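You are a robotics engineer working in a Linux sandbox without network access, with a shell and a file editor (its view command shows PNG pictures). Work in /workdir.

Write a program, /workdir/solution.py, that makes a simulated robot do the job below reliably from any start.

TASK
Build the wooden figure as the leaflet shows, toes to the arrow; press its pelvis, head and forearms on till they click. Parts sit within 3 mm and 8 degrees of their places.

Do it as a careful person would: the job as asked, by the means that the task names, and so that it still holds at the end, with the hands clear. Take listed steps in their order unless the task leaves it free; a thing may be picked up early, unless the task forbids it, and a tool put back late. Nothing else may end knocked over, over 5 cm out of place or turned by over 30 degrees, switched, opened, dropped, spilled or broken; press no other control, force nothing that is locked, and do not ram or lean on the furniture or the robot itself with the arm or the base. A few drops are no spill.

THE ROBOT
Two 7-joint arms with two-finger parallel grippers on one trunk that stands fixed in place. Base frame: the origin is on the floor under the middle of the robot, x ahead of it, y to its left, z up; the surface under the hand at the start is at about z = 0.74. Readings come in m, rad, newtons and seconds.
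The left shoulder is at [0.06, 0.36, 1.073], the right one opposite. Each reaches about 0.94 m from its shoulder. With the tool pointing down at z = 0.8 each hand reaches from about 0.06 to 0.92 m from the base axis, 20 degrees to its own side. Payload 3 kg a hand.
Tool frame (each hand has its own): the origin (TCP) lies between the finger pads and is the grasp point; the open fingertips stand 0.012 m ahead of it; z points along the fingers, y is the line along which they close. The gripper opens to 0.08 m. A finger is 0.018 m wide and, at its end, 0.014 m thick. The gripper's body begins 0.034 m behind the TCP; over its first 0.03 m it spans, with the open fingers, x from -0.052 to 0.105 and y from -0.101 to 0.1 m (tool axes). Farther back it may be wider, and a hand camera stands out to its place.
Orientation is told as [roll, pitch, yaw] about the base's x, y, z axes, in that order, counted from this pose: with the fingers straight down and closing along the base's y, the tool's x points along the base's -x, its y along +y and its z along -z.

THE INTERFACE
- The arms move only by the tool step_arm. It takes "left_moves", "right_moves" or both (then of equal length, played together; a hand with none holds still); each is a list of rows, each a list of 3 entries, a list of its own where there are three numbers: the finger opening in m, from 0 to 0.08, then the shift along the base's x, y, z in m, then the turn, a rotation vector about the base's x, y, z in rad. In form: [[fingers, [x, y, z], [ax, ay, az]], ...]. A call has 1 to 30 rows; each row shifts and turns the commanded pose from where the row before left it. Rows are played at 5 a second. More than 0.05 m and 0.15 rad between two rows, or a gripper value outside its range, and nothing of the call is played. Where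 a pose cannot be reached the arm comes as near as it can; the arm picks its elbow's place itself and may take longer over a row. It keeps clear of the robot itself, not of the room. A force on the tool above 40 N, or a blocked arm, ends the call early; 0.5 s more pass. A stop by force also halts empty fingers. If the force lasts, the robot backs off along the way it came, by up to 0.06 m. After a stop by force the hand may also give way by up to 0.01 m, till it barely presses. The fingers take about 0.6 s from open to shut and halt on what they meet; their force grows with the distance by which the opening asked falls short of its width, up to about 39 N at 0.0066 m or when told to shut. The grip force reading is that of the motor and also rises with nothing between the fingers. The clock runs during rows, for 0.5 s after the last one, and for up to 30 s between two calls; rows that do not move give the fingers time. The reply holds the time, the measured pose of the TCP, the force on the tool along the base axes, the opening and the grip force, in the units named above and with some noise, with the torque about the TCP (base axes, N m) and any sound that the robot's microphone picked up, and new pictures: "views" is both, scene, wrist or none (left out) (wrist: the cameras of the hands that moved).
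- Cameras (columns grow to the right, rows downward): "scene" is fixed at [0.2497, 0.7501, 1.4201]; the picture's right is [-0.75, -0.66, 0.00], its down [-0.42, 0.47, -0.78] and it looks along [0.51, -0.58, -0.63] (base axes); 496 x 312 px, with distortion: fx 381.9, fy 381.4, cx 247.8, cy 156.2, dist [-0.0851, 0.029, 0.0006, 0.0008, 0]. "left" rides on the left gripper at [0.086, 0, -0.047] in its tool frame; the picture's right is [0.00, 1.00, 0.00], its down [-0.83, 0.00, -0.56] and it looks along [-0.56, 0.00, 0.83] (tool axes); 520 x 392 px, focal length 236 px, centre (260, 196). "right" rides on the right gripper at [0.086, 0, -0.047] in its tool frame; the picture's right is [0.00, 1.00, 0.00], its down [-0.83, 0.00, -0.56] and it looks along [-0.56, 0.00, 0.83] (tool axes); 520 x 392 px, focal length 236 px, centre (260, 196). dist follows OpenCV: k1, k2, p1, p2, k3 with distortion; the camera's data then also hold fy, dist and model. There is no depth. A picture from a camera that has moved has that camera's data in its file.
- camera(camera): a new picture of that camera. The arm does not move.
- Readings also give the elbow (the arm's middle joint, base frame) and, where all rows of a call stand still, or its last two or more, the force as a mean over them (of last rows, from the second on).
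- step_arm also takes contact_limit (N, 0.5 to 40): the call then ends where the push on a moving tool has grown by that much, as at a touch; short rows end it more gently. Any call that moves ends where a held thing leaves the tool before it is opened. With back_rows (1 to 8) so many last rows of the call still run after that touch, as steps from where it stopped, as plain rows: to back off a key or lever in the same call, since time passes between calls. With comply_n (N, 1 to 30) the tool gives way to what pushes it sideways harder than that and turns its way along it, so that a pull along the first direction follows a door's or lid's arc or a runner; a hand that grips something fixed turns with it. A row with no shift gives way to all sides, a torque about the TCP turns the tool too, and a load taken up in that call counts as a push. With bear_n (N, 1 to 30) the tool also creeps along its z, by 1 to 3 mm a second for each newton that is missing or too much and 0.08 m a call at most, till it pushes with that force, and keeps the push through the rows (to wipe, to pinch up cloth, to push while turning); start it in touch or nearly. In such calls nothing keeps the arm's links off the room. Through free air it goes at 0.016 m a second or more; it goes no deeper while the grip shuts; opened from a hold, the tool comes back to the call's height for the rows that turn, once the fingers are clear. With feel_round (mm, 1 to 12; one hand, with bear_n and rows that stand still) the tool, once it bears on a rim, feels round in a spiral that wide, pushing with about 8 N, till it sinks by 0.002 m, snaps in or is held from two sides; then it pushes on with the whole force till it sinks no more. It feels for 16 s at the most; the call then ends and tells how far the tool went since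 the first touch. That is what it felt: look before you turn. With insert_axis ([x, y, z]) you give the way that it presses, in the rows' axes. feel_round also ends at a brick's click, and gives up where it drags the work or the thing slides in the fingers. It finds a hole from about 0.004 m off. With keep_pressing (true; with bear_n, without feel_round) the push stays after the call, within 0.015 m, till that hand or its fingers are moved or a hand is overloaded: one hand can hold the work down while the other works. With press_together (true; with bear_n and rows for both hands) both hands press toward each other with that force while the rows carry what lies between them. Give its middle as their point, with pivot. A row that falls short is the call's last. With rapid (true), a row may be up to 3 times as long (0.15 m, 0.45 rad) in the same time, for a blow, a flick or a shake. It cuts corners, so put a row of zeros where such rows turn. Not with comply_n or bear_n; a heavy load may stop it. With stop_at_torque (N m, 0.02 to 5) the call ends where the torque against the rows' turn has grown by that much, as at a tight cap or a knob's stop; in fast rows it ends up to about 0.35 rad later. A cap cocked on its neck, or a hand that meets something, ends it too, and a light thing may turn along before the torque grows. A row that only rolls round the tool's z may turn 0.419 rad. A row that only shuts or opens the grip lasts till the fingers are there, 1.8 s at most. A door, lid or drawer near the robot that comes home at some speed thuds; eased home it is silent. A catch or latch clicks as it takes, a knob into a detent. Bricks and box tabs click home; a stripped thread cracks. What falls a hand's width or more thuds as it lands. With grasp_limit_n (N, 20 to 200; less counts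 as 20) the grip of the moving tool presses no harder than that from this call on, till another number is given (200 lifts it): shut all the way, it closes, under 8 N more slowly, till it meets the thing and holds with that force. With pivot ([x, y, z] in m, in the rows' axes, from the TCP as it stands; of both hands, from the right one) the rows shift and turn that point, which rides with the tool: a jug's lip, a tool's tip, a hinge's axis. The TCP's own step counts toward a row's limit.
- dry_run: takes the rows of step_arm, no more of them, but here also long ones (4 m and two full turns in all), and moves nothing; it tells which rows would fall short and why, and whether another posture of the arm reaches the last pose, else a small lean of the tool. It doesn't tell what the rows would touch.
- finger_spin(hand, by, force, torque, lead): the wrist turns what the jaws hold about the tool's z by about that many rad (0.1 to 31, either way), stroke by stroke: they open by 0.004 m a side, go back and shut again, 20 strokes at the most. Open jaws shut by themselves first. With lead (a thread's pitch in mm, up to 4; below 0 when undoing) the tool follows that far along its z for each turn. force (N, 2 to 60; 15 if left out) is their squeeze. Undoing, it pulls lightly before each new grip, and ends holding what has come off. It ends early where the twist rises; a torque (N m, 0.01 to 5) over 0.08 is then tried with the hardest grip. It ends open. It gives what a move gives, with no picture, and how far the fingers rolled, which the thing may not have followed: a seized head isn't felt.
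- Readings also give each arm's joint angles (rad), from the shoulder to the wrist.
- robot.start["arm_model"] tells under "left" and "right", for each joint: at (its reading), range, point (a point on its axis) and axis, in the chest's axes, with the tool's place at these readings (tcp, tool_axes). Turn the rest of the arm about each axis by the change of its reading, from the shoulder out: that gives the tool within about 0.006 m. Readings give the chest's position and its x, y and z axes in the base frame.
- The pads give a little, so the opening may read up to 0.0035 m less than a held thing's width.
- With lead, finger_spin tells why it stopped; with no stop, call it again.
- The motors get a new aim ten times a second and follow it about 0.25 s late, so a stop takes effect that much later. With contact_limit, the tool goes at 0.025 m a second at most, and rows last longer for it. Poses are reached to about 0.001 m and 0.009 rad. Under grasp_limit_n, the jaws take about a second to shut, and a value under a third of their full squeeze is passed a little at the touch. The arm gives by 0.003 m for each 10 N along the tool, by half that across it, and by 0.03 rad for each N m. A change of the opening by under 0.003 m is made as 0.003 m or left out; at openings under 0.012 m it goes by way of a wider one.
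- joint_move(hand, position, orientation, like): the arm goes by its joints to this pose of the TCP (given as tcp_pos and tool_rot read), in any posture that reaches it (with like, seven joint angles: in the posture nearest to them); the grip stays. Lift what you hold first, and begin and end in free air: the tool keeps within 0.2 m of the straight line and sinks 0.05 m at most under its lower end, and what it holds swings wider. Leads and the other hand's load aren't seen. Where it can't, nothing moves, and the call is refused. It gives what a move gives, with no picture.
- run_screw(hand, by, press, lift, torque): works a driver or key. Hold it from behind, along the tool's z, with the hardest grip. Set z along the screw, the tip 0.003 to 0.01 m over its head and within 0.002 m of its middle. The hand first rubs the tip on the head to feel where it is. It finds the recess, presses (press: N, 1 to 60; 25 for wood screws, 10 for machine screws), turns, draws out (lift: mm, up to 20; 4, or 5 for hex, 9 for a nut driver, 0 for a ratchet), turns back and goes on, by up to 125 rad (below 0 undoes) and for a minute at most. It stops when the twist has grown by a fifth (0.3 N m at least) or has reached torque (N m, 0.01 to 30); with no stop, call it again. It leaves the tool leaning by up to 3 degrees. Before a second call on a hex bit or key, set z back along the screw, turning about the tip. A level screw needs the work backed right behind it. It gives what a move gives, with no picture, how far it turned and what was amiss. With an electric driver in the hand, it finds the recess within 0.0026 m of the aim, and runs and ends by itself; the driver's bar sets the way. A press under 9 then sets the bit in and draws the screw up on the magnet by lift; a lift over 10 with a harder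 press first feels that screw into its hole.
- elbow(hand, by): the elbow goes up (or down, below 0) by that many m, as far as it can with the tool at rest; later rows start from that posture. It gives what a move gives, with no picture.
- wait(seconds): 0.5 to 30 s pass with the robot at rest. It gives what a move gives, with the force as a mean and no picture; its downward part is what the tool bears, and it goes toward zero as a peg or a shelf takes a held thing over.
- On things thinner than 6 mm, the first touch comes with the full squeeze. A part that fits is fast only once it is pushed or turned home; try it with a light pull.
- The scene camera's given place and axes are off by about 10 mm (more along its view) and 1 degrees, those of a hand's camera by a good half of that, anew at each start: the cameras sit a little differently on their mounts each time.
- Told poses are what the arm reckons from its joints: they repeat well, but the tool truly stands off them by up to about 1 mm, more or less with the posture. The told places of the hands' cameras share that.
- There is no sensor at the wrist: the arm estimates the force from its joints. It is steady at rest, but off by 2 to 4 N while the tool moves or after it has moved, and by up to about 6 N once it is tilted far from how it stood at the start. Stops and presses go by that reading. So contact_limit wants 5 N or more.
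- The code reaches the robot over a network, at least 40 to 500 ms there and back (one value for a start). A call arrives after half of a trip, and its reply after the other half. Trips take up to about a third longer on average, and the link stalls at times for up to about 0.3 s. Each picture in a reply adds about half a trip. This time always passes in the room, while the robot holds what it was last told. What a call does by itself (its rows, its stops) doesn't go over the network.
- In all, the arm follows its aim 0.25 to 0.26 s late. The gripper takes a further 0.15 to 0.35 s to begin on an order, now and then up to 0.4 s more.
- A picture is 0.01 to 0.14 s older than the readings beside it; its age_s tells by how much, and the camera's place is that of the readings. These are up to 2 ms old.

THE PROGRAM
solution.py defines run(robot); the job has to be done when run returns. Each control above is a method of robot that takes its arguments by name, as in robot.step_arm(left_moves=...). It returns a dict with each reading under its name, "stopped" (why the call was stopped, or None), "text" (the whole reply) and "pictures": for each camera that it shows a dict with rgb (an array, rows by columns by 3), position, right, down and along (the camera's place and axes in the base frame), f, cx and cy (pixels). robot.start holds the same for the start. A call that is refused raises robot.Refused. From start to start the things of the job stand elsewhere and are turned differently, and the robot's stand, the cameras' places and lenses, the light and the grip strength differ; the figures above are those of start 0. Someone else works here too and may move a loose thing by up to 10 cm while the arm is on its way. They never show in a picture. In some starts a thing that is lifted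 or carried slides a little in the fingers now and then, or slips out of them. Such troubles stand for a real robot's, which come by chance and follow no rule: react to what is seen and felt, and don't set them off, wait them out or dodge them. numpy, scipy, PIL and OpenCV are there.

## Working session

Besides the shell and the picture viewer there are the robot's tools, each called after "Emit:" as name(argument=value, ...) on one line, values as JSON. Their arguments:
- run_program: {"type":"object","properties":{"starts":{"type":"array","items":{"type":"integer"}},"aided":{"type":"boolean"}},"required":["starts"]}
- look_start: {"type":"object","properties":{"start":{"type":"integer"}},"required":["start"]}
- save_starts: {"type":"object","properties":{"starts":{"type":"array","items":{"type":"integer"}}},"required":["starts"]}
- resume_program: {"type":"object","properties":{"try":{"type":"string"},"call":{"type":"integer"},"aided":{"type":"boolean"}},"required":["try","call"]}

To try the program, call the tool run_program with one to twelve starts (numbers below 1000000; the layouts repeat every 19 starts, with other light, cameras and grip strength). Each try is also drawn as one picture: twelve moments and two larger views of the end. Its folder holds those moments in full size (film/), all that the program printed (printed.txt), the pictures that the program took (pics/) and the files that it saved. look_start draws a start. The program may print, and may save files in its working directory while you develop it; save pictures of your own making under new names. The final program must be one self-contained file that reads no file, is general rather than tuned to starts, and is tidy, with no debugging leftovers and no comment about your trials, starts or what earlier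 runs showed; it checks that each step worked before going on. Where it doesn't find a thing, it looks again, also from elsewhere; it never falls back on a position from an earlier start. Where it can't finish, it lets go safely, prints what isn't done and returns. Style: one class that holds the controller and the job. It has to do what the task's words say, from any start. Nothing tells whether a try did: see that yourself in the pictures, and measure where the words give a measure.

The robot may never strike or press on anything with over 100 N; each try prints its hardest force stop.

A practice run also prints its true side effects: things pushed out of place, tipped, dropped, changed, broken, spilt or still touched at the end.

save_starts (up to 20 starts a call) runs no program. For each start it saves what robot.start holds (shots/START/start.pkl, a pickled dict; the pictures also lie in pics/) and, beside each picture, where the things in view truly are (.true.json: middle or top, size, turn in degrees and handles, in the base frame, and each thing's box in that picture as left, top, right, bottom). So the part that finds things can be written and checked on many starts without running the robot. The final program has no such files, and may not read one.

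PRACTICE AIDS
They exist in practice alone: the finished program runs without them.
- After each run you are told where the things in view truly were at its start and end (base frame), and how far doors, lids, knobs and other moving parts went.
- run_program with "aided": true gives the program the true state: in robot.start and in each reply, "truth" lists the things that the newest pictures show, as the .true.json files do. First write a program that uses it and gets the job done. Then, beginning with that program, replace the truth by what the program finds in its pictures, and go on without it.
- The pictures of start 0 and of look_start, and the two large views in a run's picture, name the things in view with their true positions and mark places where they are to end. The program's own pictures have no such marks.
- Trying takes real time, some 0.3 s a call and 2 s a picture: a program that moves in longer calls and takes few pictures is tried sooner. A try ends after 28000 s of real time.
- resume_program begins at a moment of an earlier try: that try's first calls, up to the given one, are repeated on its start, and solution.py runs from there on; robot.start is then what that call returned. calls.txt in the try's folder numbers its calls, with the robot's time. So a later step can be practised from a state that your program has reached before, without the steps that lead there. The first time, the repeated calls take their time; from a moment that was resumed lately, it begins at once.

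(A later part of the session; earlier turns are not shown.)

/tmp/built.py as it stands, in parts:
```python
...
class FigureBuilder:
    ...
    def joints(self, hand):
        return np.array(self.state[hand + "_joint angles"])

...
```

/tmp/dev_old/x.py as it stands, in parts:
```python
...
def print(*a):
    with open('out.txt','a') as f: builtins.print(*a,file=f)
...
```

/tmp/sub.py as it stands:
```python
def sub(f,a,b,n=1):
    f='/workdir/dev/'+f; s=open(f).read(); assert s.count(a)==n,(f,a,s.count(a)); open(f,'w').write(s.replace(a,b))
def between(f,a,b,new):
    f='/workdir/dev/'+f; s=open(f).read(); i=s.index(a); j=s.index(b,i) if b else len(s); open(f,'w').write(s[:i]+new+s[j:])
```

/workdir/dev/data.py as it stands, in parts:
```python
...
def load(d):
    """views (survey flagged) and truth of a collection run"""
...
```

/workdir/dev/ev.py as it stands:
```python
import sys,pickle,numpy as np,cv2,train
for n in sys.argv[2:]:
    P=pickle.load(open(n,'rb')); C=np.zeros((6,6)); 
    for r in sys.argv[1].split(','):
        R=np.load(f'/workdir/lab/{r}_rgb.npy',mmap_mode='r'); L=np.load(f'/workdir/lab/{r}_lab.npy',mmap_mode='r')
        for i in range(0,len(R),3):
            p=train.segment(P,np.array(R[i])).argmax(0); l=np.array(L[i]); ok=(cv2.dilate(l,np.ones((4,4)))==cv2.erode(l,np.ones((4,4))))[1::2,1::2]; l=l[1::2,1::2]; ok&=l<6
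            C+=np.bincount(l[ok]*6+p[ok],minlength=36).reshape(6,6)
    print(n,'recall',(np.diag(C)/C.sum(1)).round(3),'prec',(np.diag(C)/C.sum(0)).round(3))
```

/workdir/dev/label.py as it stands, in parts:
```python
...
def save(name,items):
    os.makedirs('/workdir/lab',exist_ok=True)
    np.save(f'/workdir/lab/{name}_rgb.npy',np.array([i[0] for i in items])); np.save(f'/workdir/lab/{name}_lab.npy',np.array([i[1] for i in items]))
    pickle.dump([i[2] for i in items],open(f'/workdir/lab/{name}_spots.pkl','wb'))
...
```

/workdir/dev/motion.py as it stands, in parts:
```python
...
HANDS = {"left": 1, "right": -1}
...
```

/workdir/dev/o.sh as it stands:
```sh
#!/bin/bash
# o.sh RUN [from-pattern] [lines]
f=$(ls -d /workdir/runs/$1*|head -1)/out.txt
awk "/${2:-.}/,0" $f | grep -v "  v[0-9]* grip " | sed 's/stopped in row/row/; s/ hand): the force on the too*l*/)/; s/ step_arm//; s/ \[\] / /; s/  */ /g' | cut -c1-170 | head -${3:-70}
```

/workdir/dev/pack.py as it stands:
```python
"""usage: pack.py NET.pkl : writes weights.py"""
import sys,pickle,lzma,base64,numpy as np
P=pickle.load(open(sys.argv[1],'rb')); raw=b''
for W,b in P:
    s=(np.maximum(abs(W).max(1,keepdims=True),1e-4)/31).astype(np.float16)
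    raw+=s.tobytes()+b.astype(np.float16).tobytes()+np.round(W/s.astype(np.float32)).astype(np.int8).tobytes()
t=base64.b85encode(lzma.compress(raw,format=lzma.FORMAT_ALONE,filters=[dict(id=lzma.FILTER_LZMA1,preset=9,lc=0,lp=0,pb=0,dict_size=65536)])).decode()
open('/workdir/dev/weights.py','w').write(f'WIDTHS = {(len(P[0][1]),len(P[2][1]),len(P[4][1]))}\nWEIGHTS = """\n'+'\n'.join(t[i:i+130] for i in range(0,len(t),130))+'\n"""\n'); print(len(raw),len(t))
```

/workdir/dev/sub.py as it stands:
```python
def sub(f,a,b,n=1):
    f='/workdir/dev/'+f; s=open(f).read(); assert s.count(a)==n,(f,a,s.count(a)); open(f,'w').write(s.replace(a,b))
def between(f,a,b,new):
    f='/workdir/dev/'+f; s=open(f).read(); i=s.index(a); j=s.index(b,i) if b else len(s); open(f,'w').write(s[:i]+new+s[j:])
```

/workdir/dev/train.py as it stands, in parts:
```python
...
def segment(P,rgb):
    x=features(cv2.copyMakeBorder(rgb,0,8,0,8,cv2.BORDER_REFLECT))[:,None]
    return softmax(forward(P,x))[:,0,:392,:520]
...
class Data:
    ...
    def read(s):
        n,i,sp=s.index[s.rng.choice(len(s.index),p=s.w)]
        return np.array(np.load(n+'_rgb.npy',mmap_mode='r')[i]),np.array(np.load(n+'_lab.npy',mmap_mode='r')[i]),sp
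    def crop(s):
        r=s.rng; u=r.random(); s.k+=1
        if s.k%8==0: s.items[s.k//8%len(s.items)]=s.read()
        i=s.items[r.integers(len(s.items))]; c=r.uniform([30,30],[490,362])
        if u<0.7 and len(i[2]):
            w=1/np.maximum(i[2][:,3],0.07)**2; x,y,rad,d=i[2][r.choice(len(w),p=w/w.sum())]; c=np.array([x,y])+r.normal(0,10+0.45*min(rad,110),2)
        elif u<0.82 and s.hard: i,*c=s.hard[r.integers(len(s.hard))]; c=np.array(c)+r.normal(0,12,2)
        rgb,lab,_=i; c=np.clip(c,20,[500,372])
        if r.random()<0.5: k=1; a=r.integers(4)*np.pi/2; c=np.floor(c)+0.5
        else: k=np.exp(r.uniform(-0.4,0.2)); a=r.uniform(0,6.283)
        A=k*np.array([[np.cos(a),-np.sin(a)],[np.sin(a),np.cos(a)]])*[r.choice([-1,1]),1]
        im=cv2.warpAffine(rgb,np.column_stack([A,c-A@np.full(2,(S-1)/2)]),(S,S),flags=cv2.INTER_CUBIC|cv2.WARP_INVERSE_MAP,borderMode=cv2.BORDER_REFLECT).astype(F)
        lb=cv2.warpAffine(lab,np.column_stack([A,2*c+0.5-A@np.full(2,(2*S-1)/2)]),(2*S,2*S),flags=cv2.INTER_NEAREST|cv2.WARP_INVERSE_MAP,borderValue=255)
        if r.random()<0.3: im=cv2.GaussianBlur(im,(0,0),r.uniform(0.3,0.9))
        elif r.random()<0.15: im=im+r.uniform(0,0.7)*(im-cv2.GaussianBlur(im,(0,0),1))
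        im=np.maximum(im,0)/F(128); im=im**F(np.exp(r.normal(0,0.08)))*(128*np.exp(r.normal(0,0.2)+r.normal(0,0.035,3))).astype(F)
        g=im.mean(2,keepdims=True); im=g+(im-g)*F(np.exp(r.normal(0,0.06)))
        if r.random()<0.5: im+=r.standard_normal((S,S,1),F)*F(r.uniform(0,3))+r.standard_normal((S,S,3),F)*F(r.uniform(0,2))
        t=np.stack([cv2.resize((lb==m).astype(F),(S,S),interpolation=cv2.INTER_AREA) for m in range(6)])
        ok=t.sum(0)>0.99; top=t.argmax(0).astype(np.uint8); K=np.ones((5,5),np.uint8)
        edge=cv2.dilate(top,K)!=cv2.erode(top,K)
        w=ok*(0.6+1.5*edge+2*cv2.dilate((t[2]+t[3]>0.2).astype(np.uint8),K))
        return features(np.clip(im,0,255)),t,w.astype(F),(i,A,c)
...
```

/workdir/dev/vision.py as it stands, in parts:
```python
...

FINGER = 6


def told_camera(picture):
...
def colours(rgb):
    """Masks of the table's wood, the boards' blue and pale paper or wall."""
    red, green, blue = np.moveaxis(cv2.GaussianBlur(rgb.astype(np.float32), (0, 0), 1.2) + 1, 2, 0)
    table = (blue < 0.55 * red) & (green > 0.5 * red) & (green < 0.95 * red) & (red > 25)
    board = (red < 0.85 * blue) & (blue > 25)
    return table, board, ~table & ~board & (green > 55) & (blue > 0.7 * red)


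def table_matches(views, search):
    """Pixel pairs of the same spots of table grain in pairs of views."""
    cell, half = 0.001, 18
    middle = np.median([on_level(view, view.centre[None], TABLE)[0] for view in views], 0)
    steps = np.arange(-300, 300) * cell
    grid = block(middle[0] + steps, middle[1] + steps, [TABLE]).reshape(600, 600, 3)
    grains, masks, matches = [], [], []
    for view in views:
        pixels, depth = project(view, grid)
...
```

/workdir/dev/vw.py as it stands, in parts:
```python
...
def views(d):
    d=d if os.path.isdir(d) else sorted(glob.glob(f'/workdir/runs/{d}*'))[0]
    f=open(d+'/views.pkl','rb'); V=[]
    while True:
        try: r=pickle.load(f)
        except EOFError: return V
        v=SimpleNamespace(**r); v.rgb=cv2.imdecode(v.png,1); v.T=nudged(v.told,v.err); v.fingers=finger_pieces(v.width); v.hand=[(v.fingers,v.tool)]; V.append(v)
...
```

```bash
cd /workdir/dev; ./o.sh 024_start63 . 75; cat shapes.py
```

```text
== step 0 find the parts c0 t0.0 real0
v16 stock missing ['knee'] lying ['pelvis', 'head', 'foot', 'knee']
scene [0.49, 1.22, -0.53] 2 [ 2.4 3.8 -4.3 1.3 0.2 5.1] [ 0.2 3.2 -4.6 -5. -1. 6.4]
== step 1 stand the base in reach c34 t57.0 real75
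v32 stock missing ['knee'] lying ['pelvis', 'head', 'knee']
c68 grip upper arm right at[599.1 -35.2 740.4] tilt0 w17+16 cost1.1
 v33 see upper arm d[-0. 0.1 1.2] sh0.99/148 err[ 1.1 -0.1 2.3] tilt0/0 yaw-75/83
 put upper arm at[534.6 149.8 740.7] z1.00 sh0.99/69
c83 grip base left at[719.8 47. 739.8] tilt0 w32+16 cost0.1
 v39 carrier base d[-0.4 0. 0.3] a[-0. -0.1 -0.2] sh0.98/738 err[-0.7 -0. 0. ] tilt0/0 yaw-166/-166
 c91 lim=None row 7 : the held thing left the tool; the commanded pose is now the me l F[ 0.8 -0.1 -1.3] p[719.8 47.1 951.2]
!! STUCK the hand was stopped on its way @ look
 c94 lim=20 None l F[ 0.8 -0.3 -1.3] p[719.8 47.1 951.2]
v57 stock missing lying ['pelvis', 'head']
c127 grip base left at[719.3 46.8 739.8] tilt15 w32+16 cost0.4
 v58 carrier base d[-0.1 0. -0.3] a[-0. -0.1 0.2] sh0.97/859 err[ 0.1 -0.2 -0.5] tilt0/0 yaw-166/-166
 put base at[634. 469.8 739.2] z1.00 sh0.98/428
c143 grip head left at[859.4 -48.8 756.4] tilt49 w29+16 cost8.9
 v64 see head d[-0.7 0.5 -2.9] sh1.00/130 err[ 0.4 0.5 -0. ] tilt89/92 yaw-143/-148
 refused joint_move it found no way there; nothing moved from [0.44, 1.32, 0.04, 0.85, 1.08, 0.38, 1.74] like [1.06, 0.64, -0.06, 1.71, -1.29, 0.68, -1.08]
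 refused joint_move it found no way there; nothing moved from [0.44, 1.32, 0.04, 0.85, 1.08, 0.38, 1.74] like [0.22, 0.04, -0.01, 1.76, 0.27, 0.55, 0.27]
 refused joint_move it found no way there; nothing moved from [0.44, 1.32, 0.04, 0.85, 1.08, 0.38, 1.74] like [0.0, -0.29, -0.0, 2.0, -1.12, 0.4, -0.35]
 refused joint_move it found no way there; nothing moved from [0.44, 1.32, 0.04, 0.85, 1.08, 0.38, 1.74] like [0.35, 0.29, -0.02, 1.61, -1.0, 0.57, -0.83]
 refused joint_move it found no way there; nothing moved from [0.44, 1.32, 0.04, 0.85, 1.08, 0.38, 1.74] like [0.13, -0.11, -0.0, 1.83, 0.01, 0.54, -0.17]
 refused joint_move it found no way there; nothing moved from [0.44, 1.32, 0.04, 0.85, 1.08, 0.38, 1.74] like [0.23, 0.14, 0.01, 1.62, -0.51, 0.64, -0.73]
 refused joint_move it found no way there; nothing moved from [0.2, 0.06, -0.05, 1.87, 0.67, 0.63, 0.26] like [1.07, 0.8, -0.09, 1.64, -1.37, 0.64, -0.95]
 put head at[ 570.6 -285.3 751.6] z0.08 sh1.00/63
c159 grip base left at[634. 469.8 739.2] tilt0 w32+16 cost-0.3
 v70 carrier base d[-0.4 0. -0.2] a[-0.1 -0. 0.2] sh0.97/729 err[-0.4 -0. -1. ] tilt0/0 yaw-90/-90
 c168 joint_move lim=None stopped : the held thing left the tool; the commanded pose is now the ['heard: thud'] l F[ 0.9 0.6 -0.6] p[ 669.1 338.2 1171.9]
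!! STUCK the arm was stopped on its way @ route
v88 stock missing ['neck'] lying ['pelvis', 'head', 'shin', 'thigh']
c203 grip base left at[768.6 186. 745.8] tilt27 w32+16 cost0.6
!! STUCK the base of the figure is not where it was @ lose
 v89 carrier base d[0. 0. 0.] a[0. 0. 0.] sh0.23/878 err[ 3.3 14.8 -5.2] tilt0/12 yaw-145/-145
v106 stock missing lying ['pelvis', 'neck', 'head', 'knee', 'thigh', 'shin']
c240 grip base left at[768.6 186. 745.8] tilt15 w32+16 cost0.7
!! STUCK the base of the figure is not where it was @ lose
 v107 carrier base d[0. 0. 0.] a[0. 0. 0.] sh0.43/632 err[ 3.3 14.8 -5.2] tilt0/12 yaw-145/-145
v124 stock missing lying ['pelvis', 'neck', 'head', 'foot', 'shin']
c277 grip base left at[768.6 186. 745.8] tilt38 w32+16 cost0.8
 v125 carrier base d[-0.2 1.3 2.2] a[0.1 0. 4.4] sh0.57/517 err[ 3.2 15.9 -3. ] tilt0/12 yaw-141/-145
!! STUCK the fingers didn't close on the base @ grip
 c286 lim=20 None l F[ 1.2 0.2 -0.5] p[745. 216.2 961. ]
c286 grip base left at[768.4 187.3 748. ] tilt0 w32+16 cost1.7
!! STUCK the base of the figure is not where it was @ lose
 v127 carrier base d[0. 0. 0.] a[0. 0. 0.] sh0.46/708 err[ 3.2 15.9 -3. ] tilt0/12 yaw-141/-145
v144 stock missing ['neck'] lying ['pelvis', 'head', 'shin', 'shin']
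c323 grip base left at[768.4 187.3 748. ] tilt15 w32+16 cost1.7
!! STUCK the base of the figure is not where it was @ lose
 v145 carrier base d[0. 0. 0.] a[0. 0. 0.] sh0.32/875 err[ 3.2 15.9 -3. ] tilt0/12 yaw-141/-145
v162 stock missing ['neck'] lying ['pelvis', 'head', 'shin', 'shin']
c360 grip base left at[768.4 187.3 748. ] tilt0 w32+16 cost1.8
!! STUCK the base of the figure is not where it was @ lose
 v163 carrier base d[0. 0. 0.] a[0. 0. 0.] sh0.39/747 err[ 3.2 15.9 -3. ] tilt0/12 yaw-141/-145
from kin import *
from scipy.spatial import ConvexHull
from types import SimpleNamespace

TABLE = 0.74
BOARD = TABLE + 0.008
NOTHING, WOOD, HOLE, STEEL, DISC, PRINT = range(6)
ARM_SLOPE = np.radians(40)


def lathe(profile, depth=1.0, power=2.0, corners=20):
    """Corners of a body along z from (height, half width) pairs; depth and power make it oval or boxy."""
    a = np.arange(corners) * 2 * np.pi / corners
    ring = np.column_stack([np.cos(a), np.sin(a)])
    ring = np.sign(ring) * abs(ring) ** (2 / power) * [1, depth]
    return np.vstack([np.column_stack([ring * r, np.full(corners, z)]) for z, r in profile])


def ball(centre, radius, low=-1.0, high=1.0):
    a = np.linspace(np.arcsin(low), np.arcsin(high), 8)
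    return lathe(zip(radius * np.sin(a), radius * np.cos(a) + 0.01)) * 1.01 + centre


def block(xs, ys, zs):
    return np.array([(x, y, z) for x in xs for y in ys for z in zs], float)


def mouth(z, radius, x=0.0):
    return HOLE, lathe([(z - 0.1, radius), (z + 0.1, radius)], corners=16) + [x, 0, 0]


def pin(low, high, radius):
    return lathe([(low, radius), (high - radius, radius), (high - 0.3 * radius, 0.75 * radius), (high, 0.3 * radius)], corners=10)


def shoulder(side):
    """The frame of a shoulder pin on the chest, in mm."""
    return frame([29 * side, 0, 41.3], [np.cos(ARM_SLOPE) * side, 0, np.sin(ARM_SLOPE)], [side, 0, -1])


def convex(material, corners):
    """A convex piece from points in mm."""
    hull = ConvexHull(corners / 1000)
    corners = hull.points[hull.vertices]
    centre = (corners.min(0) + corners.max(0)) / 2
    cones = hull.points[hull.simplices] - centre
    inside = centre + np.average(cones.sum(1) / 4, 0, abs(np.linalg.det(cones)))
    return SimpleNamespace(material=material, corners=corners, faces=np.unique(hull.equations.round(6), axis=0),
                           inside=inside, volume=hull.volume,
                           centre=centre, radius=np.linalg.norm(corners - centre, axis=1).max())


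def skin_of(piece, step):
    """Points spread over a piece's surface."""
    grid = block(*[np.linspace(a, b, int((b - a) / step) + 2) for a, b in zip(piece.corners.min(0), piece.corners.max(0))])
    depth = grid @ piece.faces[:, :3].T + piece.faces[:, 3]
    return (grid - depth.max(1, keepdims=True) * piece.faces[depth.argmax(1), :3])[abs(depth.max(1)) < step / 2]


def shape(*pieces):
    pieces = [convex(*piece) for piece in pieces]
    skin = [skin_of(piece, 0.008 if piece.material == DISC else 0.004) for piece in pieces if piece.material not in (HOLE, PRINT)]
    wood = [piece for piece in pieces if piece.material in (WOOD, DISC)]
    middle = np.average([piece.inside for piece in wood], 0, [piece.volume for piece in wood])
    return SimpleNamespace(pieces=pieces, skin=np.vstack(skin), middle=middle, volume=sum(piece.volume for piece in wood))


def tube(profile, hole):
    return shape((WOOD, lathe(profile)), mouth(0, hole), mouth(profile[-1][0], hole))


FOOTPRINT = np.vstack([lathe([(22, 7), (22.3, 7)]) + [x, y, 0] for x in (-5, 5) for y in (7, -32)])
SHAPES = {
    "base": shape((DISC, lathe([(0, 68), (20, 68), (22, 66)], corners=40)),
                  (PRINT, FOOTPRINT + [14, 0, 0]), (PRINT, FOOTPRINT - [14, 0, 0]),
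                  (PRINT, np.vstack([block([-7.5, 7.5], [-43], [22, 22.3]), block([0], [-56], [22, 22.3])])),
                  (STEEL, pin(22, 184, 2) + [14, 0, 0]), (STEEL, pin(22, 184, 2) - [14, 0, 0])),
    "foot": shape((WOOD, block([-9, 9], [-7.3, 10], [0, 14.8])),
                  (WOOD, np.vstack([block([-9, 9], [-7.3], [0, 14.8]), block([-9.8, 9.8], [-26.3], [0, 8.7]),
                                    block([-6, 6], [-34.8], [0, 6])])), mouth(0, 3.3), mouth(15, 3.3)),
    "shin": tube([(0, 6.3), (3, 7.3), (40, 10.3), (50, 9.8), (55, 9.1), (58, 7.5)], 3.3),
    "knee": shape((WOOD, ball([0, 0, 7], 8.8, -0.79, 0.79)), mouth(0, 3.3), mouth(14, 3.3)),
    "thigh": tube([(0, 7.4), (3, 8.6), (27, 11.25), (40, 12.2), (48, 12.1), (54, 10.8), (58, 7.2)], 3.3),
    "pelvis": shape((WOOD, lathe([(0, 23.5), (4, 26.5), (10, 27.1), (17, 26.5), (26, 24.1), (32, 20.1)], 0.564, 3.0, 32)),
                    (STEEL, block([-3, 3], [-3, 3], [32, 127])), mouth(0, 3.3, 14), mouth(0, 3.3, -14)),
    "waist": tube([(0, 9.1), (2.6, 11.3), (5.5, 12.55), (8.3, 13.05), (11.1, 12.55), (14, 11.3), (16.6, 9.1)], 4.9),
    "chest": shape((WOOD, lathe([(0, 17.9), (10, 21.7), (20, 23.8), (32, 25.8), (42, 25.8), (47, 24.9), (50.6, 23)], 0.62, 2.6, 28)),
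                   *[(WOOD, ball(shoulder(side)[:3, 3], 9.5)) for side in (1, -1)],
                   *[(STEEL, apply(shoulder(side), pin(9, 27.5, 2.3))) for side in (1, -1)],
                   *[(HOLE, block([-3.8, 3.8], [-3.8, 3.8], [z - 0.1, z + 0.1])) for z in (0, 50.6)]),
    "neck": tube([(0, 7.3), (1.5, 8.5), (10.5, 8.5), (12, 7.3)], 4.9),
    "head": shape((WOOD, lathe([(0, 8), (5, 11), (12, 13.1), (19.5, 14.45), (26, 14.55), (32, 13.4), (37.5, 10.1), (40.5, 5.3),
                                (41.7, 1.5)])), mouth(0, 4.9)),
    "upper arm": shape((WOOD, lathe([(0, 7), (3, 8.4), (10, 9.1), (25, 8.6), (42, 7.1)])), (WOOD, ball([0, 0, 45.8], 7.2, -0.8, 0.7)),
                       (STEEL, pin(50.8, 61.5, 2.4)), mouth(0, 3.3)),
    "forearm": shape((WOOD, lathe([(0, 6.4), (3, 7.4), (10, 7.8), (38, 5.4)])), (WOOD, ball([0, 0, 40.3], 5.1)),
                     (WOOD, ball([0, 0, 0], 1) * [8.6, 4.3, 15.2] + [0, 0, 55.6]), mouth(0, 3)),
}
ROD_ROOM = [convex(WOOD, lathe([(22, 8), (120, 8)]) + [x, 0, 0]) for x in (14, -14)]
STOCK = ["base", "pelvis", "waist", "chest", "neck", "head"] + 2 * ["foot", "shin", "knee", "thigh", "upper arm", "forearm"]


def pierce(piece, T, origin, rays):
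    """How far along each ray the piece at pose T is met; infinite where it is missed."""
    origin, rays = apply(inv(T), origin), rays @ T[:3, :3]
    depth = np.full(len(rays), np.inf)
    near = np.linalg.norm(np.cross(piece.centre - origin, unit(rays)), axis=1) < piece.radius
    if near.any():
        slope = rays[near] @ piece.faces[:, :3].T + 1e-12
        reach = -(piece.faces[:, :3] @ origin + piece.faces[:, 3]) / slope
        enter, leave = np.where(slope < 0, reach, 0).max(1), np.where(slope > 0, reach, np.inf).min(1)
        depth[near] = np.where(enter < leave, enter, np.inf)
    return depth


def gripper_boxes(opening):
    """Boxes (low and high corner, tool frame) around the gripper; the first four are the fingers."""
    w = opening * 500
    fingers = [[(-9, w, -10), (9, w + 15, 12)], [(-11, w + 2, -34), (11, w + 27, -10)]]
    fingers += [[(a[0], -b[1], a[2]), (b[0], -a[1], b[2])] for a, b in fingers]
    body = [[(-21, -102, -100), (21, 102, -34)], [(-53, -17, -100), (0, 17, -44)], [(0, -9, -105), (90, 9, -55)],
            [(64, -16, -70), (107, 16, -33)], [(-48, -48, -200), (48, 48, -95)], [(-25, -102, -145), (25, 102, -95)]]
    return np.array(fingers + body) / 1000


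def box_distance(boxes, points):
    """Distance of each point from the nearest of the boxes."""
    points = points.astype(np.float32)[..., None, :]
    gap = np.maximum(np.maximum(boxes[:, 0].astype(np.float32) - points, points - boxes[:, 1].astype(np.float32)), 0)
    return np.sqrt(np.einsum("...i,...i", gap, gap).min(-1))


def board_distance(boards, points):
    """How far points lie beside the nearest board; below zero over it."""
    return np.min([(abs(apply(inv(T), points)[..., :2]) - half).max(-1) for T, half in boards], 0, initial=1.0)
```

```bash
cd /workdir/dev; export OPENBLAS_NUM_THREADS=1; cat > jt.py <<'E'
"""jt.py RUN from to : readings of logged calls"""
import pickle,sys,glob,re
f=open(sorted(glob.glob(f'/workdir/runs/{sys.argv[1]}*'))[0]+'/joints.pkl','rb')
while True:
    try: r=pickle.load(f)
    except EOFError: break
    if int(sys.argv[2])<=r['n']<=int(sys.argv[3]):
        a=r['args']; h=a.get('hand') or ('left' if 'left_moves' in a else 'right')
        L=dict(l.split(': ',1) for l in r['text'].splitlines() if ': ' in l)
        ex=[l[:90] for l in r['text'].splitlines() if not l.startswith(('left_','right_','time','chest'))]
        print(r['n'],r['control'][:5],h[0],f"t{r['time']:.1f}",L[h+'_tcp_pos'],'F',L[h+'_contact_force'],'w',L[h+'_grip_width'],'g',L[h+'_grasp_force'],ex)
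E
python3 jt.py 024_start63 87 93; python3 jt.py 024_start63 131 137;  python3 jt.py 024_start63 162 168; python3 jt.py 024_start61 42 47; grep -n "71 grip\|70 carrier" ../runs/024_start63/out.txt; cat ../runs/024_start63/printed.txt | head
```

```text
87 step_ l t229.8 [0.7199, 0.0471, 0.9655] F [0.8, 0.4, -0.2] w 0.08 g 0.0 ["left joints allow a turn about the tool's z of: [2.967, -3.142]"]
88 step_ l t231.5 [0.7194, 0.0471, 0.9459] F [1.5, -0.9, 0.4] w 0.048 g 0.0 ["left joints allow a turn about the tool's z of: [2.967, -3.142]"]
89 step_ l t233.9 [0.7197, 0.0467, 0.9058] F [1.7, 0.1, 0.9] w 0.048 g 0.1 ["left joints allow a turn about the tool's z of: [2.967, -3.316]"]
90 step_ l t235.7 [0.7197, 0.0467, 0.9059] F [1.7, 0.0, 0.9] w 0.0328 g 23.2 ["left joints allow a turn about the tool's z of: [2.967, -3.316]"]
91 step_ l t237.7 [0.7198, 0.0471, 0.9512] F [0.8, -0.1, -1.3] w 0.0 g 18.4 ["left joints allow a turn about the tool's z of: [2.967, -3.142]", 'stopped in row 7 (left hand): the held thing left the tool; the commanded pose is now the ']
92 step_ l t238.6 [0.7198, 0.0471, 0.9512] F [0.7, -0.2, -1.3] w 0.0 g 18.5 ["left joints allow a turn about the tool's z of: [2.967, -3.142]"]
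93 step_ l t240.6 [0.7198, 0.0471, 0.9512] F [0.8, -0.2, -1.3] w 0.0402 g 0.0 ["left joints allow a turn about the tool's z of: [2.967, -3.142]"]
131 step_ l t336.2 [0.6771, 0.052, 0.964] F [2.4, 0.0, -0.4] w 0.08 g 0.1 ["left joints allow a turn about the tool's z of: [3.142, -3.316]"]
132 step_ l t338.3 [0.7162, 0.0568, 0.9439] F [1.7, 0.8, -0.1] w 0.048 g 0.1 ["left joints allow a turn about the tool's z of: [3.142, -3.491]"]
133 step_ l t340.7 [0.7189, 0.0474, 0.9054] F [1.7, 0.6, -0.6] w 0.048 g 0.2 ["left joints allow a turn about the tool's z of: [3.142, -3.491]"]
134 step_ l t342.0 [0.7191, 0.0475, 0.9054] F [2.6, 0.4, -0.4] w 0.0328 g 22.9 ["left joints allow a turn about the tool's z of: [3.142, -3.491]"]
135 step_ l t344.0 [0.7187, 0.0475, 0.9496] F [1.0, -0.5, -7.2] w 0.0328 g 23.3 ["left joints allow a turn about the tool's z of: [3.142, -3.316]"]
136 joint l t345.4 [0.7157, 0.0602, 1.0174] F [0.9, 0.3, -6.9] w 0.0328 g 23.2 []
137 joint l t348.1 [0.6171, 0.5098, 1.0002] F [0.5, 0.7, -6.9] w 0.0328 g 23.0 []
162 step_ l t404.4 [0.6348, 0.5093, 0.966] F [1.1, -0.2, -0.4] w 0.08 g 0.0 ["left joints allow a turn about the tool's z of: [3.491, -2.443]"]
163 step_ l t407.3 [0.6337, 0.4305, 0.9648] F [0.5, 0.2, -0.1] w 0.08 g 0.2 ["left joints allow a turn about the tool's z of: [3.665, -2.269]"]
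164 step_ l t409.4 [0.6334, 0.4705, 0.9453] F [1.0, -0.3, 0.6] w 0.048 g 0.0 ["left joints allow a turn about the tool's z of: [4.014, -2.443]"]
165 step_ l t412.0 [0.6336, 0.4693, 0.9046] F [1.1, 1.2, 0.4] w 0.048 g 0.1 ["left joints allow a turn about the tool's z of: [4.014, -2.793]"]
166 step_ l t413.7 [0.6335, 0.4695, 0.9044] F [0.8, 1.7, 1.1] w 0.0328 g 22.6 ["left joints allow a turn about the tool's z of: [4.014, -2.793]"]
167 step_ l t415.7 [0.6335, 0.47, 0.9491] F [2.8, -0.9, -7.6] w 0.0324 g 22.9 ["left joints allow a turn about the tool's z of: [3.491, -2.269]"]
168 joint l t417.9 [0.6691, 0.3382, 1.1719] F [0.9, 0.6, -0.6] w 0.0 g 16.3 ['heard: thud', 'stopped (left hand): the held thing left the tool; the commanded pose is now the measured ']
42 step_ l t107.1 [0.5967, 0.0495, 0.8294] F [0.7, -0.7, -0.5] w 0.0218 g 42.9 ["left joints allow a turn about the tool's z of: [4.189, -2.618]"]
43 joint l t108.7 [0.5965, 0.0495, 0.9004] F [0.0, -1.3, -1.2] w 0.0218 g 43.0 []
44 joint l t110.2 [0.5544, -0.1007, 0.8798] F [1.0, -1.2, 0.4] w 0.0218 g 42.8 []
45 step_ l t112.1 [0.5338, -0.1336, 0.8187] F [0.4, 0.3, -0.1] w 0.0 g 33.0 ["left joints allow a turn about the tool's z of: [4.363, -2.269]", 'stopped in row 6 (left hand): the held thing left the tool; the commanded pose is now the ']
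46 step_ l t113.0 [0.5338, -0.1335, 0.8188] F [0.4, 0.6, 0.0] w 0.0 g 33.2 ["left joints allow a turn about the tool's z of: [4.363, -2.269]"]
47 step_ l t114.9 [0.5338, -0.1335, 0.8188] F [0.4, 0.3, -0.1] w 0.032 g 0.1 ["left joints allow a turn about the tool's z of: [4.363, -2.269]"]
30:   v70 carrier base d[-0.4  0.  -0.2] a[-0.1 -0.   0.2] sh0.97/729 err[-0.4 -0.  -1. ] tilt0/0 yaw-90/-90
31:   v71 grip base d[ 1.7 -0.3 28.6] a[0.1 0.2 0.1] sh0.18/350 err[ 0.3 -0.3 -0.9] tilt0/0 yaw-90/-90
Not done: stand the base in reach (the base of the figure is not where it was).
Not done: put the left foot on (not begun).
Not done: turn the left foot to the arrow (not begun).
Not done: put the right foot on (not begun).
Not done: turn the right foot to the arrow (not begun).
Not done: put the le
done 365 164 905.5
```

```bash
cd /workdir/dev; export OPENBLAS_NUM_THREADS=1; tail -1 /tmp/tr3.txt; pgrep -af train.py
python3 - <<'E'
from sub import *
sub('vision.py','''def table_matches(''','''def white_balance(rgb):
    """Gains for red, green and blue that give the table in a picture its usual hue."""
    table = cv2.blur(rgb.astype(np.float32), (3, 3))[colours(rgb)[0]] + 1
    if len(table) < 5000:
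        return np.ones(3)
    gains = TABLE_HUE / np.median(table / table[:, 1:2], 0)
    return gains / gains.prod() ** (1 / 3)


def table_matches(''')
sub('vision.py','FINGER = 6\n','FINGER = 6\nTABLE_HUE = np.array([1.39, 1.0, 0.505])\n')
E
cat > gains.py <<'E'
"""writes per-picture white balance gains for the labelled sets"""
from vw import *
import hashlib
key=lambda a:hashlib.md5(np.ascontiguousarray(a[::7,::7])).digest()
for n in sorted(glob.glob('/workdir/lab/*_rgb.npy')):
    n=n[:-8]; d='/workdir/runs/'+os.path.basename(n)
    if os.path.exists(n+'_gain.npy') and os.path.getmtime(n+'_gain.npy')>os.path.getmtime(n+'_rgb.npy'): continue
    V=views(d) if os.path.exists(d+'/views.pkl') else load(d)[0]
    side={key(v.rgb):v.side for v in V}
    g={h:white_balance(np.ascontiguousarray(cv2.imread(d+f'/pics/000_{h}.png')[...,::-1])) for h in HANDS}
    R=np.load(n+'_rgb.npy',mmap_mode='r'); np.save(n+'_gain.npy',np.array([g[side[key(r)]] for r in R],np.float32)); print(d[-11:],len(R),g['left'],g['right'],flush=True)
E
(time python3 label3.py 024_start59 024_start61) > /tmp/l1.txt 2>&1 &
(time python3 label3.py 024_start63 024_start64) > /tmp/l2.txt 2>&1; wait; cat /tmp/l1.txt /tmp/l2.txt; python3 gains.py
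```

```text
30000 0.1318 2567
024_start59 192
024_start61 178
{'base/held': '0/6', 'base/mounted': '6/337', 'chest': '9/184', 'chest/held': '0/5', 'chest/mounted': '0/41', 'foot': '0/60', 'foot/held': '1/20', 'foot/true': '0/481', 'forearm': '4/255', 'forearm/held': '0/10', 'forearm/mounted': '1/21', 'head': '2/202', 'head/held': '0/5', 'head/mounted': '0/31', 'knee': '2/236', 'knee/held': '1/23', 'knee/mounted': '0/268', 'neck': '3/133', 'neck/held': '0/5', 'neck/mounted': '0/36', 'pelvis': '37/190', 'pelvis/held': '0/13', 'pelvis/mounted': '0/56', 'shin': '5/104', 'shin/held': '0/23', 'shin/mounted': '0/380', 'thigh': '1/208', 'thigh/held': '0/22', 'thigh/mounted': '1/224', 'unmatched chest': '0/20', 'unmatched pelvis': '0/48', 'unmatched shin': '0/20', 'unmatched thigh': '0/1', 'upper arm': '0/320', 'upper arm/held': '0/10', 'upper arm/mounted': '0/47', 'waist': '0/231', 'waist/held': '0/5', 'waist/mounted': '0/46'}

real	2m5.839s
user	2m3.235s
sys	0m2.134s
024_start63 59
024_start64 147
{'base/held': '0/10', 'base/mounted': '23/165', 'chest': '0/74', 'chest/held': '0/5', 'chest/mounted': '0/1', 'foot': '4/109', 'foot/held': '0/10', 'foot/true': '0/145', 'forearm': '0/167', 'head': '2/123', 'head/held': '0/3', 'knee': '11/182', 'knee/held': '1/10', 'knee/mounted': '0/64', 'neck': '11/125', 'neck/held': '0/8', 'pelvis': '6/93', 'pelvis/held': '0/9', 'pelvis/mounted': '0/11', 'shin': '16/167', 'shin/held': '0/12', 'shin/mounted': '0/98', 'thigh': '7/192', 'thigh/held': '0/10', 'thigh/mounted': '0/47', 'unmatched base': '0/28', 'unmatched knee': '0/32', 'unmatched neck': '0/16', 'unmatched shin': '0/36', 'unmatched thigh': '0/8', 'upper arm': '0/225', 'waist': '0/129', 'waist/held': '0/5', 'waist/mounted': '0/6'}

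real	1m6.408s
user	1m3.613s
sys	0m1.885s
006_start19 16 [1.01 0.99 1.  ] [1.04 1.   0.96]
006_start20 16 [1.   0.99 1.01] [0.98 1.   1.02]
006_start21 16 [1.02 1.   0.98] [1.02 1.   0.98]
006_start23 16 [1.02 1.   0.98] [1.04 1.   0.96]
006_start24 16 [1.02 0.99 0.99] [1.04 1.01 0.95]
006_start27 16 [0.96 0.98 1.07] [0.98 0.98 1.04]
006_start29 16 [0.99 1.   1.01] [1.03 1.   0.97]
006_start32 16 [0.96 0.99 1.05] [0.97 0.99 1.04]
006_start34 16 [0.96 1.01 1.03] [0.97 1.   1.03]
006_start35 16 [0.99 0.99 1.02] [0.99 1.   1.01]
009_start38 43 [1.04 0.99 0.97] [1.01 1.   0.99]
010_start39 45 [0.98 1.   1.02] [1.   1.01 0.98]
010_start40 45 [0.97 1.   1.04] [0.96 1.   1.05]
010_start41 45 [1.02 1.   0.98] [1.04 1.   0.96]
010_start42 45 [1.02 1.   0.98] [1. 1. 1.]
010_start43 45 [1.01 1.01 0.98] [0.99 1.01 1.  ]
010_start44 45 [0.99 1.   1.01] [0.94 1.01 1.05]
010_start45 45 [1.03 0.98 0.99] [1.02 1.   0.98]
010_start46 45 [0.98 0.97 1.05] [0.97 0.98 1.06]
010_start47 45 [1.01 0.99 1.  ] [1.01 0.98 1.01]
010_start48 45 [1.   0.98 1.01] [1.   0.99 1.02]
011_start38 31 [1.04 0.99 0.97] [1.01 1.   0.99]
012_start49 38 [1.02 0.99 0.99] [1.02 1.   0.98]
013_start50 96 [1.02 0.99 0.99] [1.06 0.99 0.95]
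014_start57 125 [1.12 0.99 0.9 ] [1.07 1.   0.94][ WARN:0@6.018] global loadsave.cpp:275 findDecoder imread_('/workdir/runs/016_start57/pics/000_left.png'): can't open/read file: check file path/integrity
Traceback (most recent call last):
  File "/workdir/dev/gains.py", line 10, in <module>
    g={h:white_balance(np.ascontiguousarray(cv2.imread(d+f'/pics/000_{h}.png')[...,::-1])) for h in HANDS}
                                            ~~~~~~~~~~~~~~~~~~~~~~~~~~~~~~~~~~^^^^^^^^^^
TypeError: 'NoneType' object is not subscriptable
```

```bash
cd /workdir/dev; export OPENBLAS_NUM_THREADS=1
python3 - <<'E'
from sub import *
sub('gains.py',"cv2.imread(d+f'/pics/000_{h}.png')","cv2.imread(sorted(glob.glob('/workdir/runs/*_'+d.split('_')[-1]+f'/pics/000_{h}.png'))[0])")
sub('train.py',"return np.array(np.load(n+'_rgb.npy',mmap_mode='r')[i]),","return (np.load(n+'_rgb.npy',mmap_mode='r')[i]*np.load(n+'_gain.npy')[i]).round().clip(0,255).astype(np.uint8),")
sub('ev.py',"train.segment(P,np.array(R[i]))","train.segment(P,(R[i]*G[i]).round().clip(0,255).astype(np.uint8))")
sub('ev.py',"        for i in range(0","        G=np.load(f'/workdir/lab/{r}_gain.npy')\n        for i in range(0")
E
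python3 gains.py; python3 ev.py 024_start61 net2.pkl net3.pkl;  python3 ev.py 024_start63,024_start64 net2.pkl net3.pkl
```

```text
016_start57 88 [1.12 0.99 0.9 ] [1.07 1.   0.94]
019_start58 139 [1.02 1.   0.98] [1.01 1.   0.99]
019_start60 179 [1.02 0.99 0.99] [1. 1. 1.]
023_start62 203 [1.03 1.   0.97] [0.99 1.   1.01]
023_start65 198 [0.97 0.99 1.04] [1.   0.98 1.01]
023_start67 119 [0.98 1.01 1.01] [0.98 1.01 1.01]
023_start69 204 [1.01 0.99 1.  ] [1.   1.01 0.99]
024_start59 192 [0.98 1.   1.02] [0.99 1.01 0.99]
024_start61 178 [0.9  1.   1.11] [0.94 0.99 1.07]
024_start63 59 [0.94 0.98 1.08] [1.   0.97 1.03]
024_start64 147 [1. 1. 1.] [1.05 0.99 0.96]
net2.pkl recall [0.992 0.959 0.866 0.624 0.952 0.954] prec [0.998 0.875 0.749 0.434 0.957 0.765]
net3.pkl recall [0.993 0.967 0.843 0.806 0.957 0.977] prec [0.999 0.9   0.85  0.49  0.96  0.817]
net2.pkl recall [0.992 0.98  0.796 0.787 0.96  0.775] prec [0.999 0.866 0.661 0.493 0.974 0.962]
net3.pkl recall [0.993 0.984 0.862 0.875 0.965 0.789] prec [0.999 0.896 0.763 0.499 0.982 0.972]
```

```bash
cd /workdir/dev; export OPENBLAS_NUM_THREADS=1
python3 - <<'E'
from sub import *
sub('train.py',"        g=im.mean(2,keepdims=True);","        if r.random()<0.3: im=im*np.exp(cv2.resize(r.normal(-0.1,0.2,(3,3)).astype(F),(S,S),interpolation=cv2.INTER_CUBIC))[...,None]\n        g=im.mean(2,keepdims=True);")
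E
HOLD='start44' nohup python3 train.py net4.pkl 16000 0.002 net3.pkl > /tmp/tr4.txt 2>&1 &
python3 pack.py net3.pkl; wc -c weights.py; cat offline.py; cat kin.py | sed -n 1,91p
```

```text
37892 32499
32789 weights.py
"""kinematic dry run of the whole job on stored scenes: offline.py 'layouts' [jitter seed]"""
import sys,pickle,time,os,glob,traceback
import job,sight
from job import *
np.set_printoptions(precision=2,suppress=True,linewidth=200)
def make_scenes():
    import data; from collect import unpack
    for d in data.RUNS:
        n=int(d.split('start')[1])%19; f=f'/workdir/scenes/{n}.pkl'
        if os.path.exists(f): continue
        old=not os.path.exists(d+'/data.pkl'); st=pickle.load(open(d+('/log.pkl' if old else '/data.pkl'),'rb'))[0]
        st={k:v for k,v in st.items() if k not in('pictures','truth')}
        V=[v for v in data.load(d)[0] if v.survey]; data.seg(V,'/workdir/dev/net.pkl'); j=Job(SimpleNamespace(start=st)); j.map_table(V)
        print(n,[p.kind for p in j.parts if p.T is None],[p.kind for p in j.standing() if p.T[2,2]<0.95],np.round([j.front,j.back,j.end],2),flush=True)
        pickle.dump({'start':st,'T':[p.T for p in j.parts],**{k:getattr(j,k) for k in('boards','fixtures','front','back','end')}},open(f,'wb'))
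class Off(Job):
    def __init__(s,sc,verbose):
        super().__init__(SimpleNamespace(start=sc['start'],Refused=KeyError)); s.n=0; s.out=[]; s.verbose=verbose; s.expect=0
        for k in('boards','fixtures','front','back','end'): setattr(s,k,sc[k])
        for p,T in zip(s.parts,sc['T']): p.T=T
    def say(s,*a):
        s.out.append(' '.join(map(str,a)))
        if s.verbose: print(*a,flush=True)
    def put(s,h,T,q):
        q,met=settle(s.arms[h],T[None],np.array(q)[None],10,margin=0.03,pull=0.0)
        if not met[0]: s.say('!unreach',h)
        s.state.update({h+'_tcp_pos':T[:3,3],h+'_tool_rot':euler(T[:3,:3]),h+'_joint angles':q[0]})
    def call(s,c,**a):
        s.n+=1
        if c=='joint_move': s.put(a['hand'],pose(a['position'],Rotation.from_euler('xyz',a['orientation']).as_matrix()@TOOL_DOWN),a['like'])
        for h in HANDS:
            if h+'_moves' in a:
                T=s.tool(h); assert len(a[h+'_moves'])<=30
                for w,d,r in a[h+'_moves']:
                    assert np.linalg.norm(d)<=0.05 and np.linalg.norm(r)<=0.15
                    T=pose(T[:3,3]+d,Rotation.from_rotvec(r).as_matrix()@T[:3,:3])
                s.put(h,T,s.joints(h)); s.state[h+'_grip_width']=w or (s.held[h].width if s.held[h] else s.expect)
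        return {'stopped':None,'text':''}
    def look(s,h,*g,**k): return s.slide(h,*g) if g else s.fingers(h,s.opening[h],1)
    def recognise(s,*a): pass
    def measure_mounted(s,*a): pass
    def sits(s,*a): return True
    def explore(s): pass
    def search(s): s.in_doubt=False
    def press(s,hand,seat,clicks): s.clicks=clicks
    def foot_angle(s,seat):
        s.views_of(apply(home_of(seat),[0,-0.01,0.008]),2,0.9); return seat.side*gap(home_of(seat),seat.part.T)[1][2]
    def nudge(s,seat,a,b): super().nudge(seat,a,b); seat.part.T=home_of(seat)@turn(Z,seat.side*b)
    def grip(s,p):
        s.expect=p.grasp.width
        if s.verbose: print(f'{s.n} grip {p.part.kind} {p.hand} {p.part.T[:3,3]} w{s.expect} tilt{np.degrees(np.arccos(-p.grasp.tool[2,2].clip(-1,1))):.0f} cost{p.cost:.1f}',flush=True)
        super().grip(p)
    def put_down(s,h,g):
        if s.held[h] is s.base: s.say('B')
        super().put_down(h,g)
    def set_aside(s,p,*a):
        r=super().set_aside(p,*a); s.say('+' if r else 'NO',p.kind); return r
def main():
    job.fit=lambda k,T,*a,**kw:(T,1,100); job.print=lambda t:t.startswith('Not') and print(t[:100])
    for n in eval(sys.argv[1]):
        o=Off(pickle.load(open(f'/workdir/scenes/{n}.pkl','rb')),'-v' in sys.argv); t=time.time()
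        Stuck.__init__=lambda self,*a:(Exception.__init__(self,*a),o.say('!!',*a))[0]
        o.persist=lambda step,*a,tries:Job.persist(o,step,*a,tries=2)
        o.build(); r='ok' if all(s.part for s in o.seats.values()) else 'FAIL'
        print(n,r,o.n,f'{time.time()-t:.0f}s site{o.site[:2]}','; '.join(o.out)[:400],flush=True)
if __name__=='__main__':
    os.makedirs('/workdir/scenes',exist_ok=True)
    make_scenes() if sys.argv[1]=='make' else main()
import numpy as np
from scipy.spatial.transform import Rotation

X, Y, Z = np.eye(3)
TOOL_DOWN = np.diag([-1.0, 1.0, -1.0])
REST = np.array([0.0, 0.0, 0.0, 2.1, 0.0, 1.2, -0.8])


def unit(v):
    return np.asarray(v, float) / (np.linalg.norm(v, axis=-1, keepdims=True) + 1e-12)


def pose(position=(0, 0, 0), rotation=np.eye(3)):
    T = np.eye(4)
    T[:3, :3], T[:3, 3] = rotation, position
    return T


def turn(axis, angle):
    return pose(rotation=Rotation.from_rotvec(np.multiply(axis, angle)).as_matrix())


def frame(position, z, x):
    """The pose at position with the given z axis and its x axis as near to x as it can be."""
    z = unit(z)
    y = unit(np.cross(z, x))
    return pose(position, np.column_stack([np.cross(y, z), y, z]))


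def inv(T):
    return np.linalg.inv(T)


def apply(T, points):
    return np.asarray(points, float) @ T[:3, :3].T + T[:3, 3]


def arm_from(start, hand):
    model = start["arm_model"][hand]
    chest = pose(start["chest position"], Rotation.from_matrix(np.transpose(start["chest axes"])).as_matrix())
    axes = unit(np.array(model["axis"]) @ chest[:3, :3].T)
    cross = np.array([np.cross(np.eye(3), a) for a in axes])
    tool = chest @ pose(model["tcp"], Rotation.from_matrix(np.transpose(model["tool_axes"])).as_matrix())
    return dict(at=np.array(model["at"]), range=np.array(model["range"]), axes=axes, cross=cross,
                points=apply(chest, model["point"]), tool=tool)


def forward(arm, q):
    """Joint places, joint axes and tool poses for rows of joint angles."""
    angle = (q - arm["at"])[..., None, None]
    step = np.zeros(q.shape + (4, 4))
    step[..., :3, :3] = np.eye(3) + np.sin(angle) * arm["cross"] + (1 - np.cos(angle)) * (arm["cross"] @ arm["cross"])
    step[..., :3, 3] = arm["points"] - (step[..., :3, :3] @ arm["points"][..., None])[..., 0]
    step[..., 3, 3] = 1
    for j in range(1, 7):
        step[:, j] = step[:, j - 1] @ step[:, j]
    points = (step[..., :3, :3] @ arm["points"][..., None])[..., 0] + step[..., :3, 3]
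    return points, (step[..., :3, :3] @ arm["axes"][..., None])[..., 0], step[:, 6] @ arm["tool"]


def settle(arm, goals, q, steps, margin=0.15, pull=0.15):
    """Damped least squares from q to the goal poses; gives the joint angles and which goals were met."""
    low, high = arm["range"][:, 0] + margin, arm["range"][:, 1] - margin
    low[3] = 0.53
    stiffness = np.array([0.3, 0.3, 1.0, 0.0, 0.3, 0.1, 0.1])
    for k in range(steps + 1):
        points, axes, tool = forward(arm, q)
        twist = Rotation.from_matrix(goals[:, :3, :3] @ tool[:, :3, :3].transpose(0, 2, 1)).as_rotvec()
        error = np.concatenate([goals[:, :3, 3] - tool[:, :3, 3], 0.25 * twist], 1)
        if k == steps:
            return q, np.linalg.norm(error, axis=1) < 0.0015
        J = np.concatenate([np.cross(axes, tool[:, None, :3, 3] - points), 0.25 * axes], 2).transpose(0, 2, 1)
        J = J * np.where((q <= low) | (q >= high), 0.2, 1.0)[:, None]
        wish = (stiffness * (REST - q) + 3 * (np.maximum(low + 0.3 - q, 0) - np.maximum(q - high + 0.3, 0)))
        wish = wish * (pull if k < steps - 4 else 0.0)
        need = error - (J @ wish[..., None])[..., 0]
        dq = wish + (J.transpose(0, 2, 1) @ np.linalg.solve(J @ J.transpose(0, 2, 1) + 1e-4 * np.eye(6), need[..., None]))[..., 0]
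        q = np.clip(q + dq / np.maximum(1, abs(dq).max(1, keepdims=True) / 0.5), low, high)


def postures(arm, goals):
    """For each goal, several joint solutions (rows) and their costs, infinite where there is none."""
    seeds = [(q5, q6, q7) for q5, q6 in ((0, 0.9), (1.9, 1.0), (-1.9, 1.0), (0, 2.5)) for q7 in (-2.3, 0.7)]
    q = np.tile(REST, (len(goals), len(seeds), 1))
    q[..., 4:] = seeds
    out = goals[:, :3, 3] - 0.2 * goals[:, :3, 2] - arm["points"][0]
    q[..., 0] = arm["axes"][0, 2] * np.arctan2(out[:, 1], out[:, 0])[:, None]
    q, met = settle(arm, np.repeat(goals, len(seeds), 0), q.reshape(-1, 7), 26)
    slack = np.minimum(q - arm["range"][:, 0], arm["range"][:, 1] - q).min(1)
    cost = 0.6 * q[:, 2] ** 2 + 0.1 * q[:, 4] ** 2 + 4 * np.maximum(0.45 - slack, 0) + np.maximum(1.2 - q[:, 3], 0)
    return q.reshape(len(goals), -1, 7), np.where(met, cost, np.inf).reshape(len(goals), -1)
```

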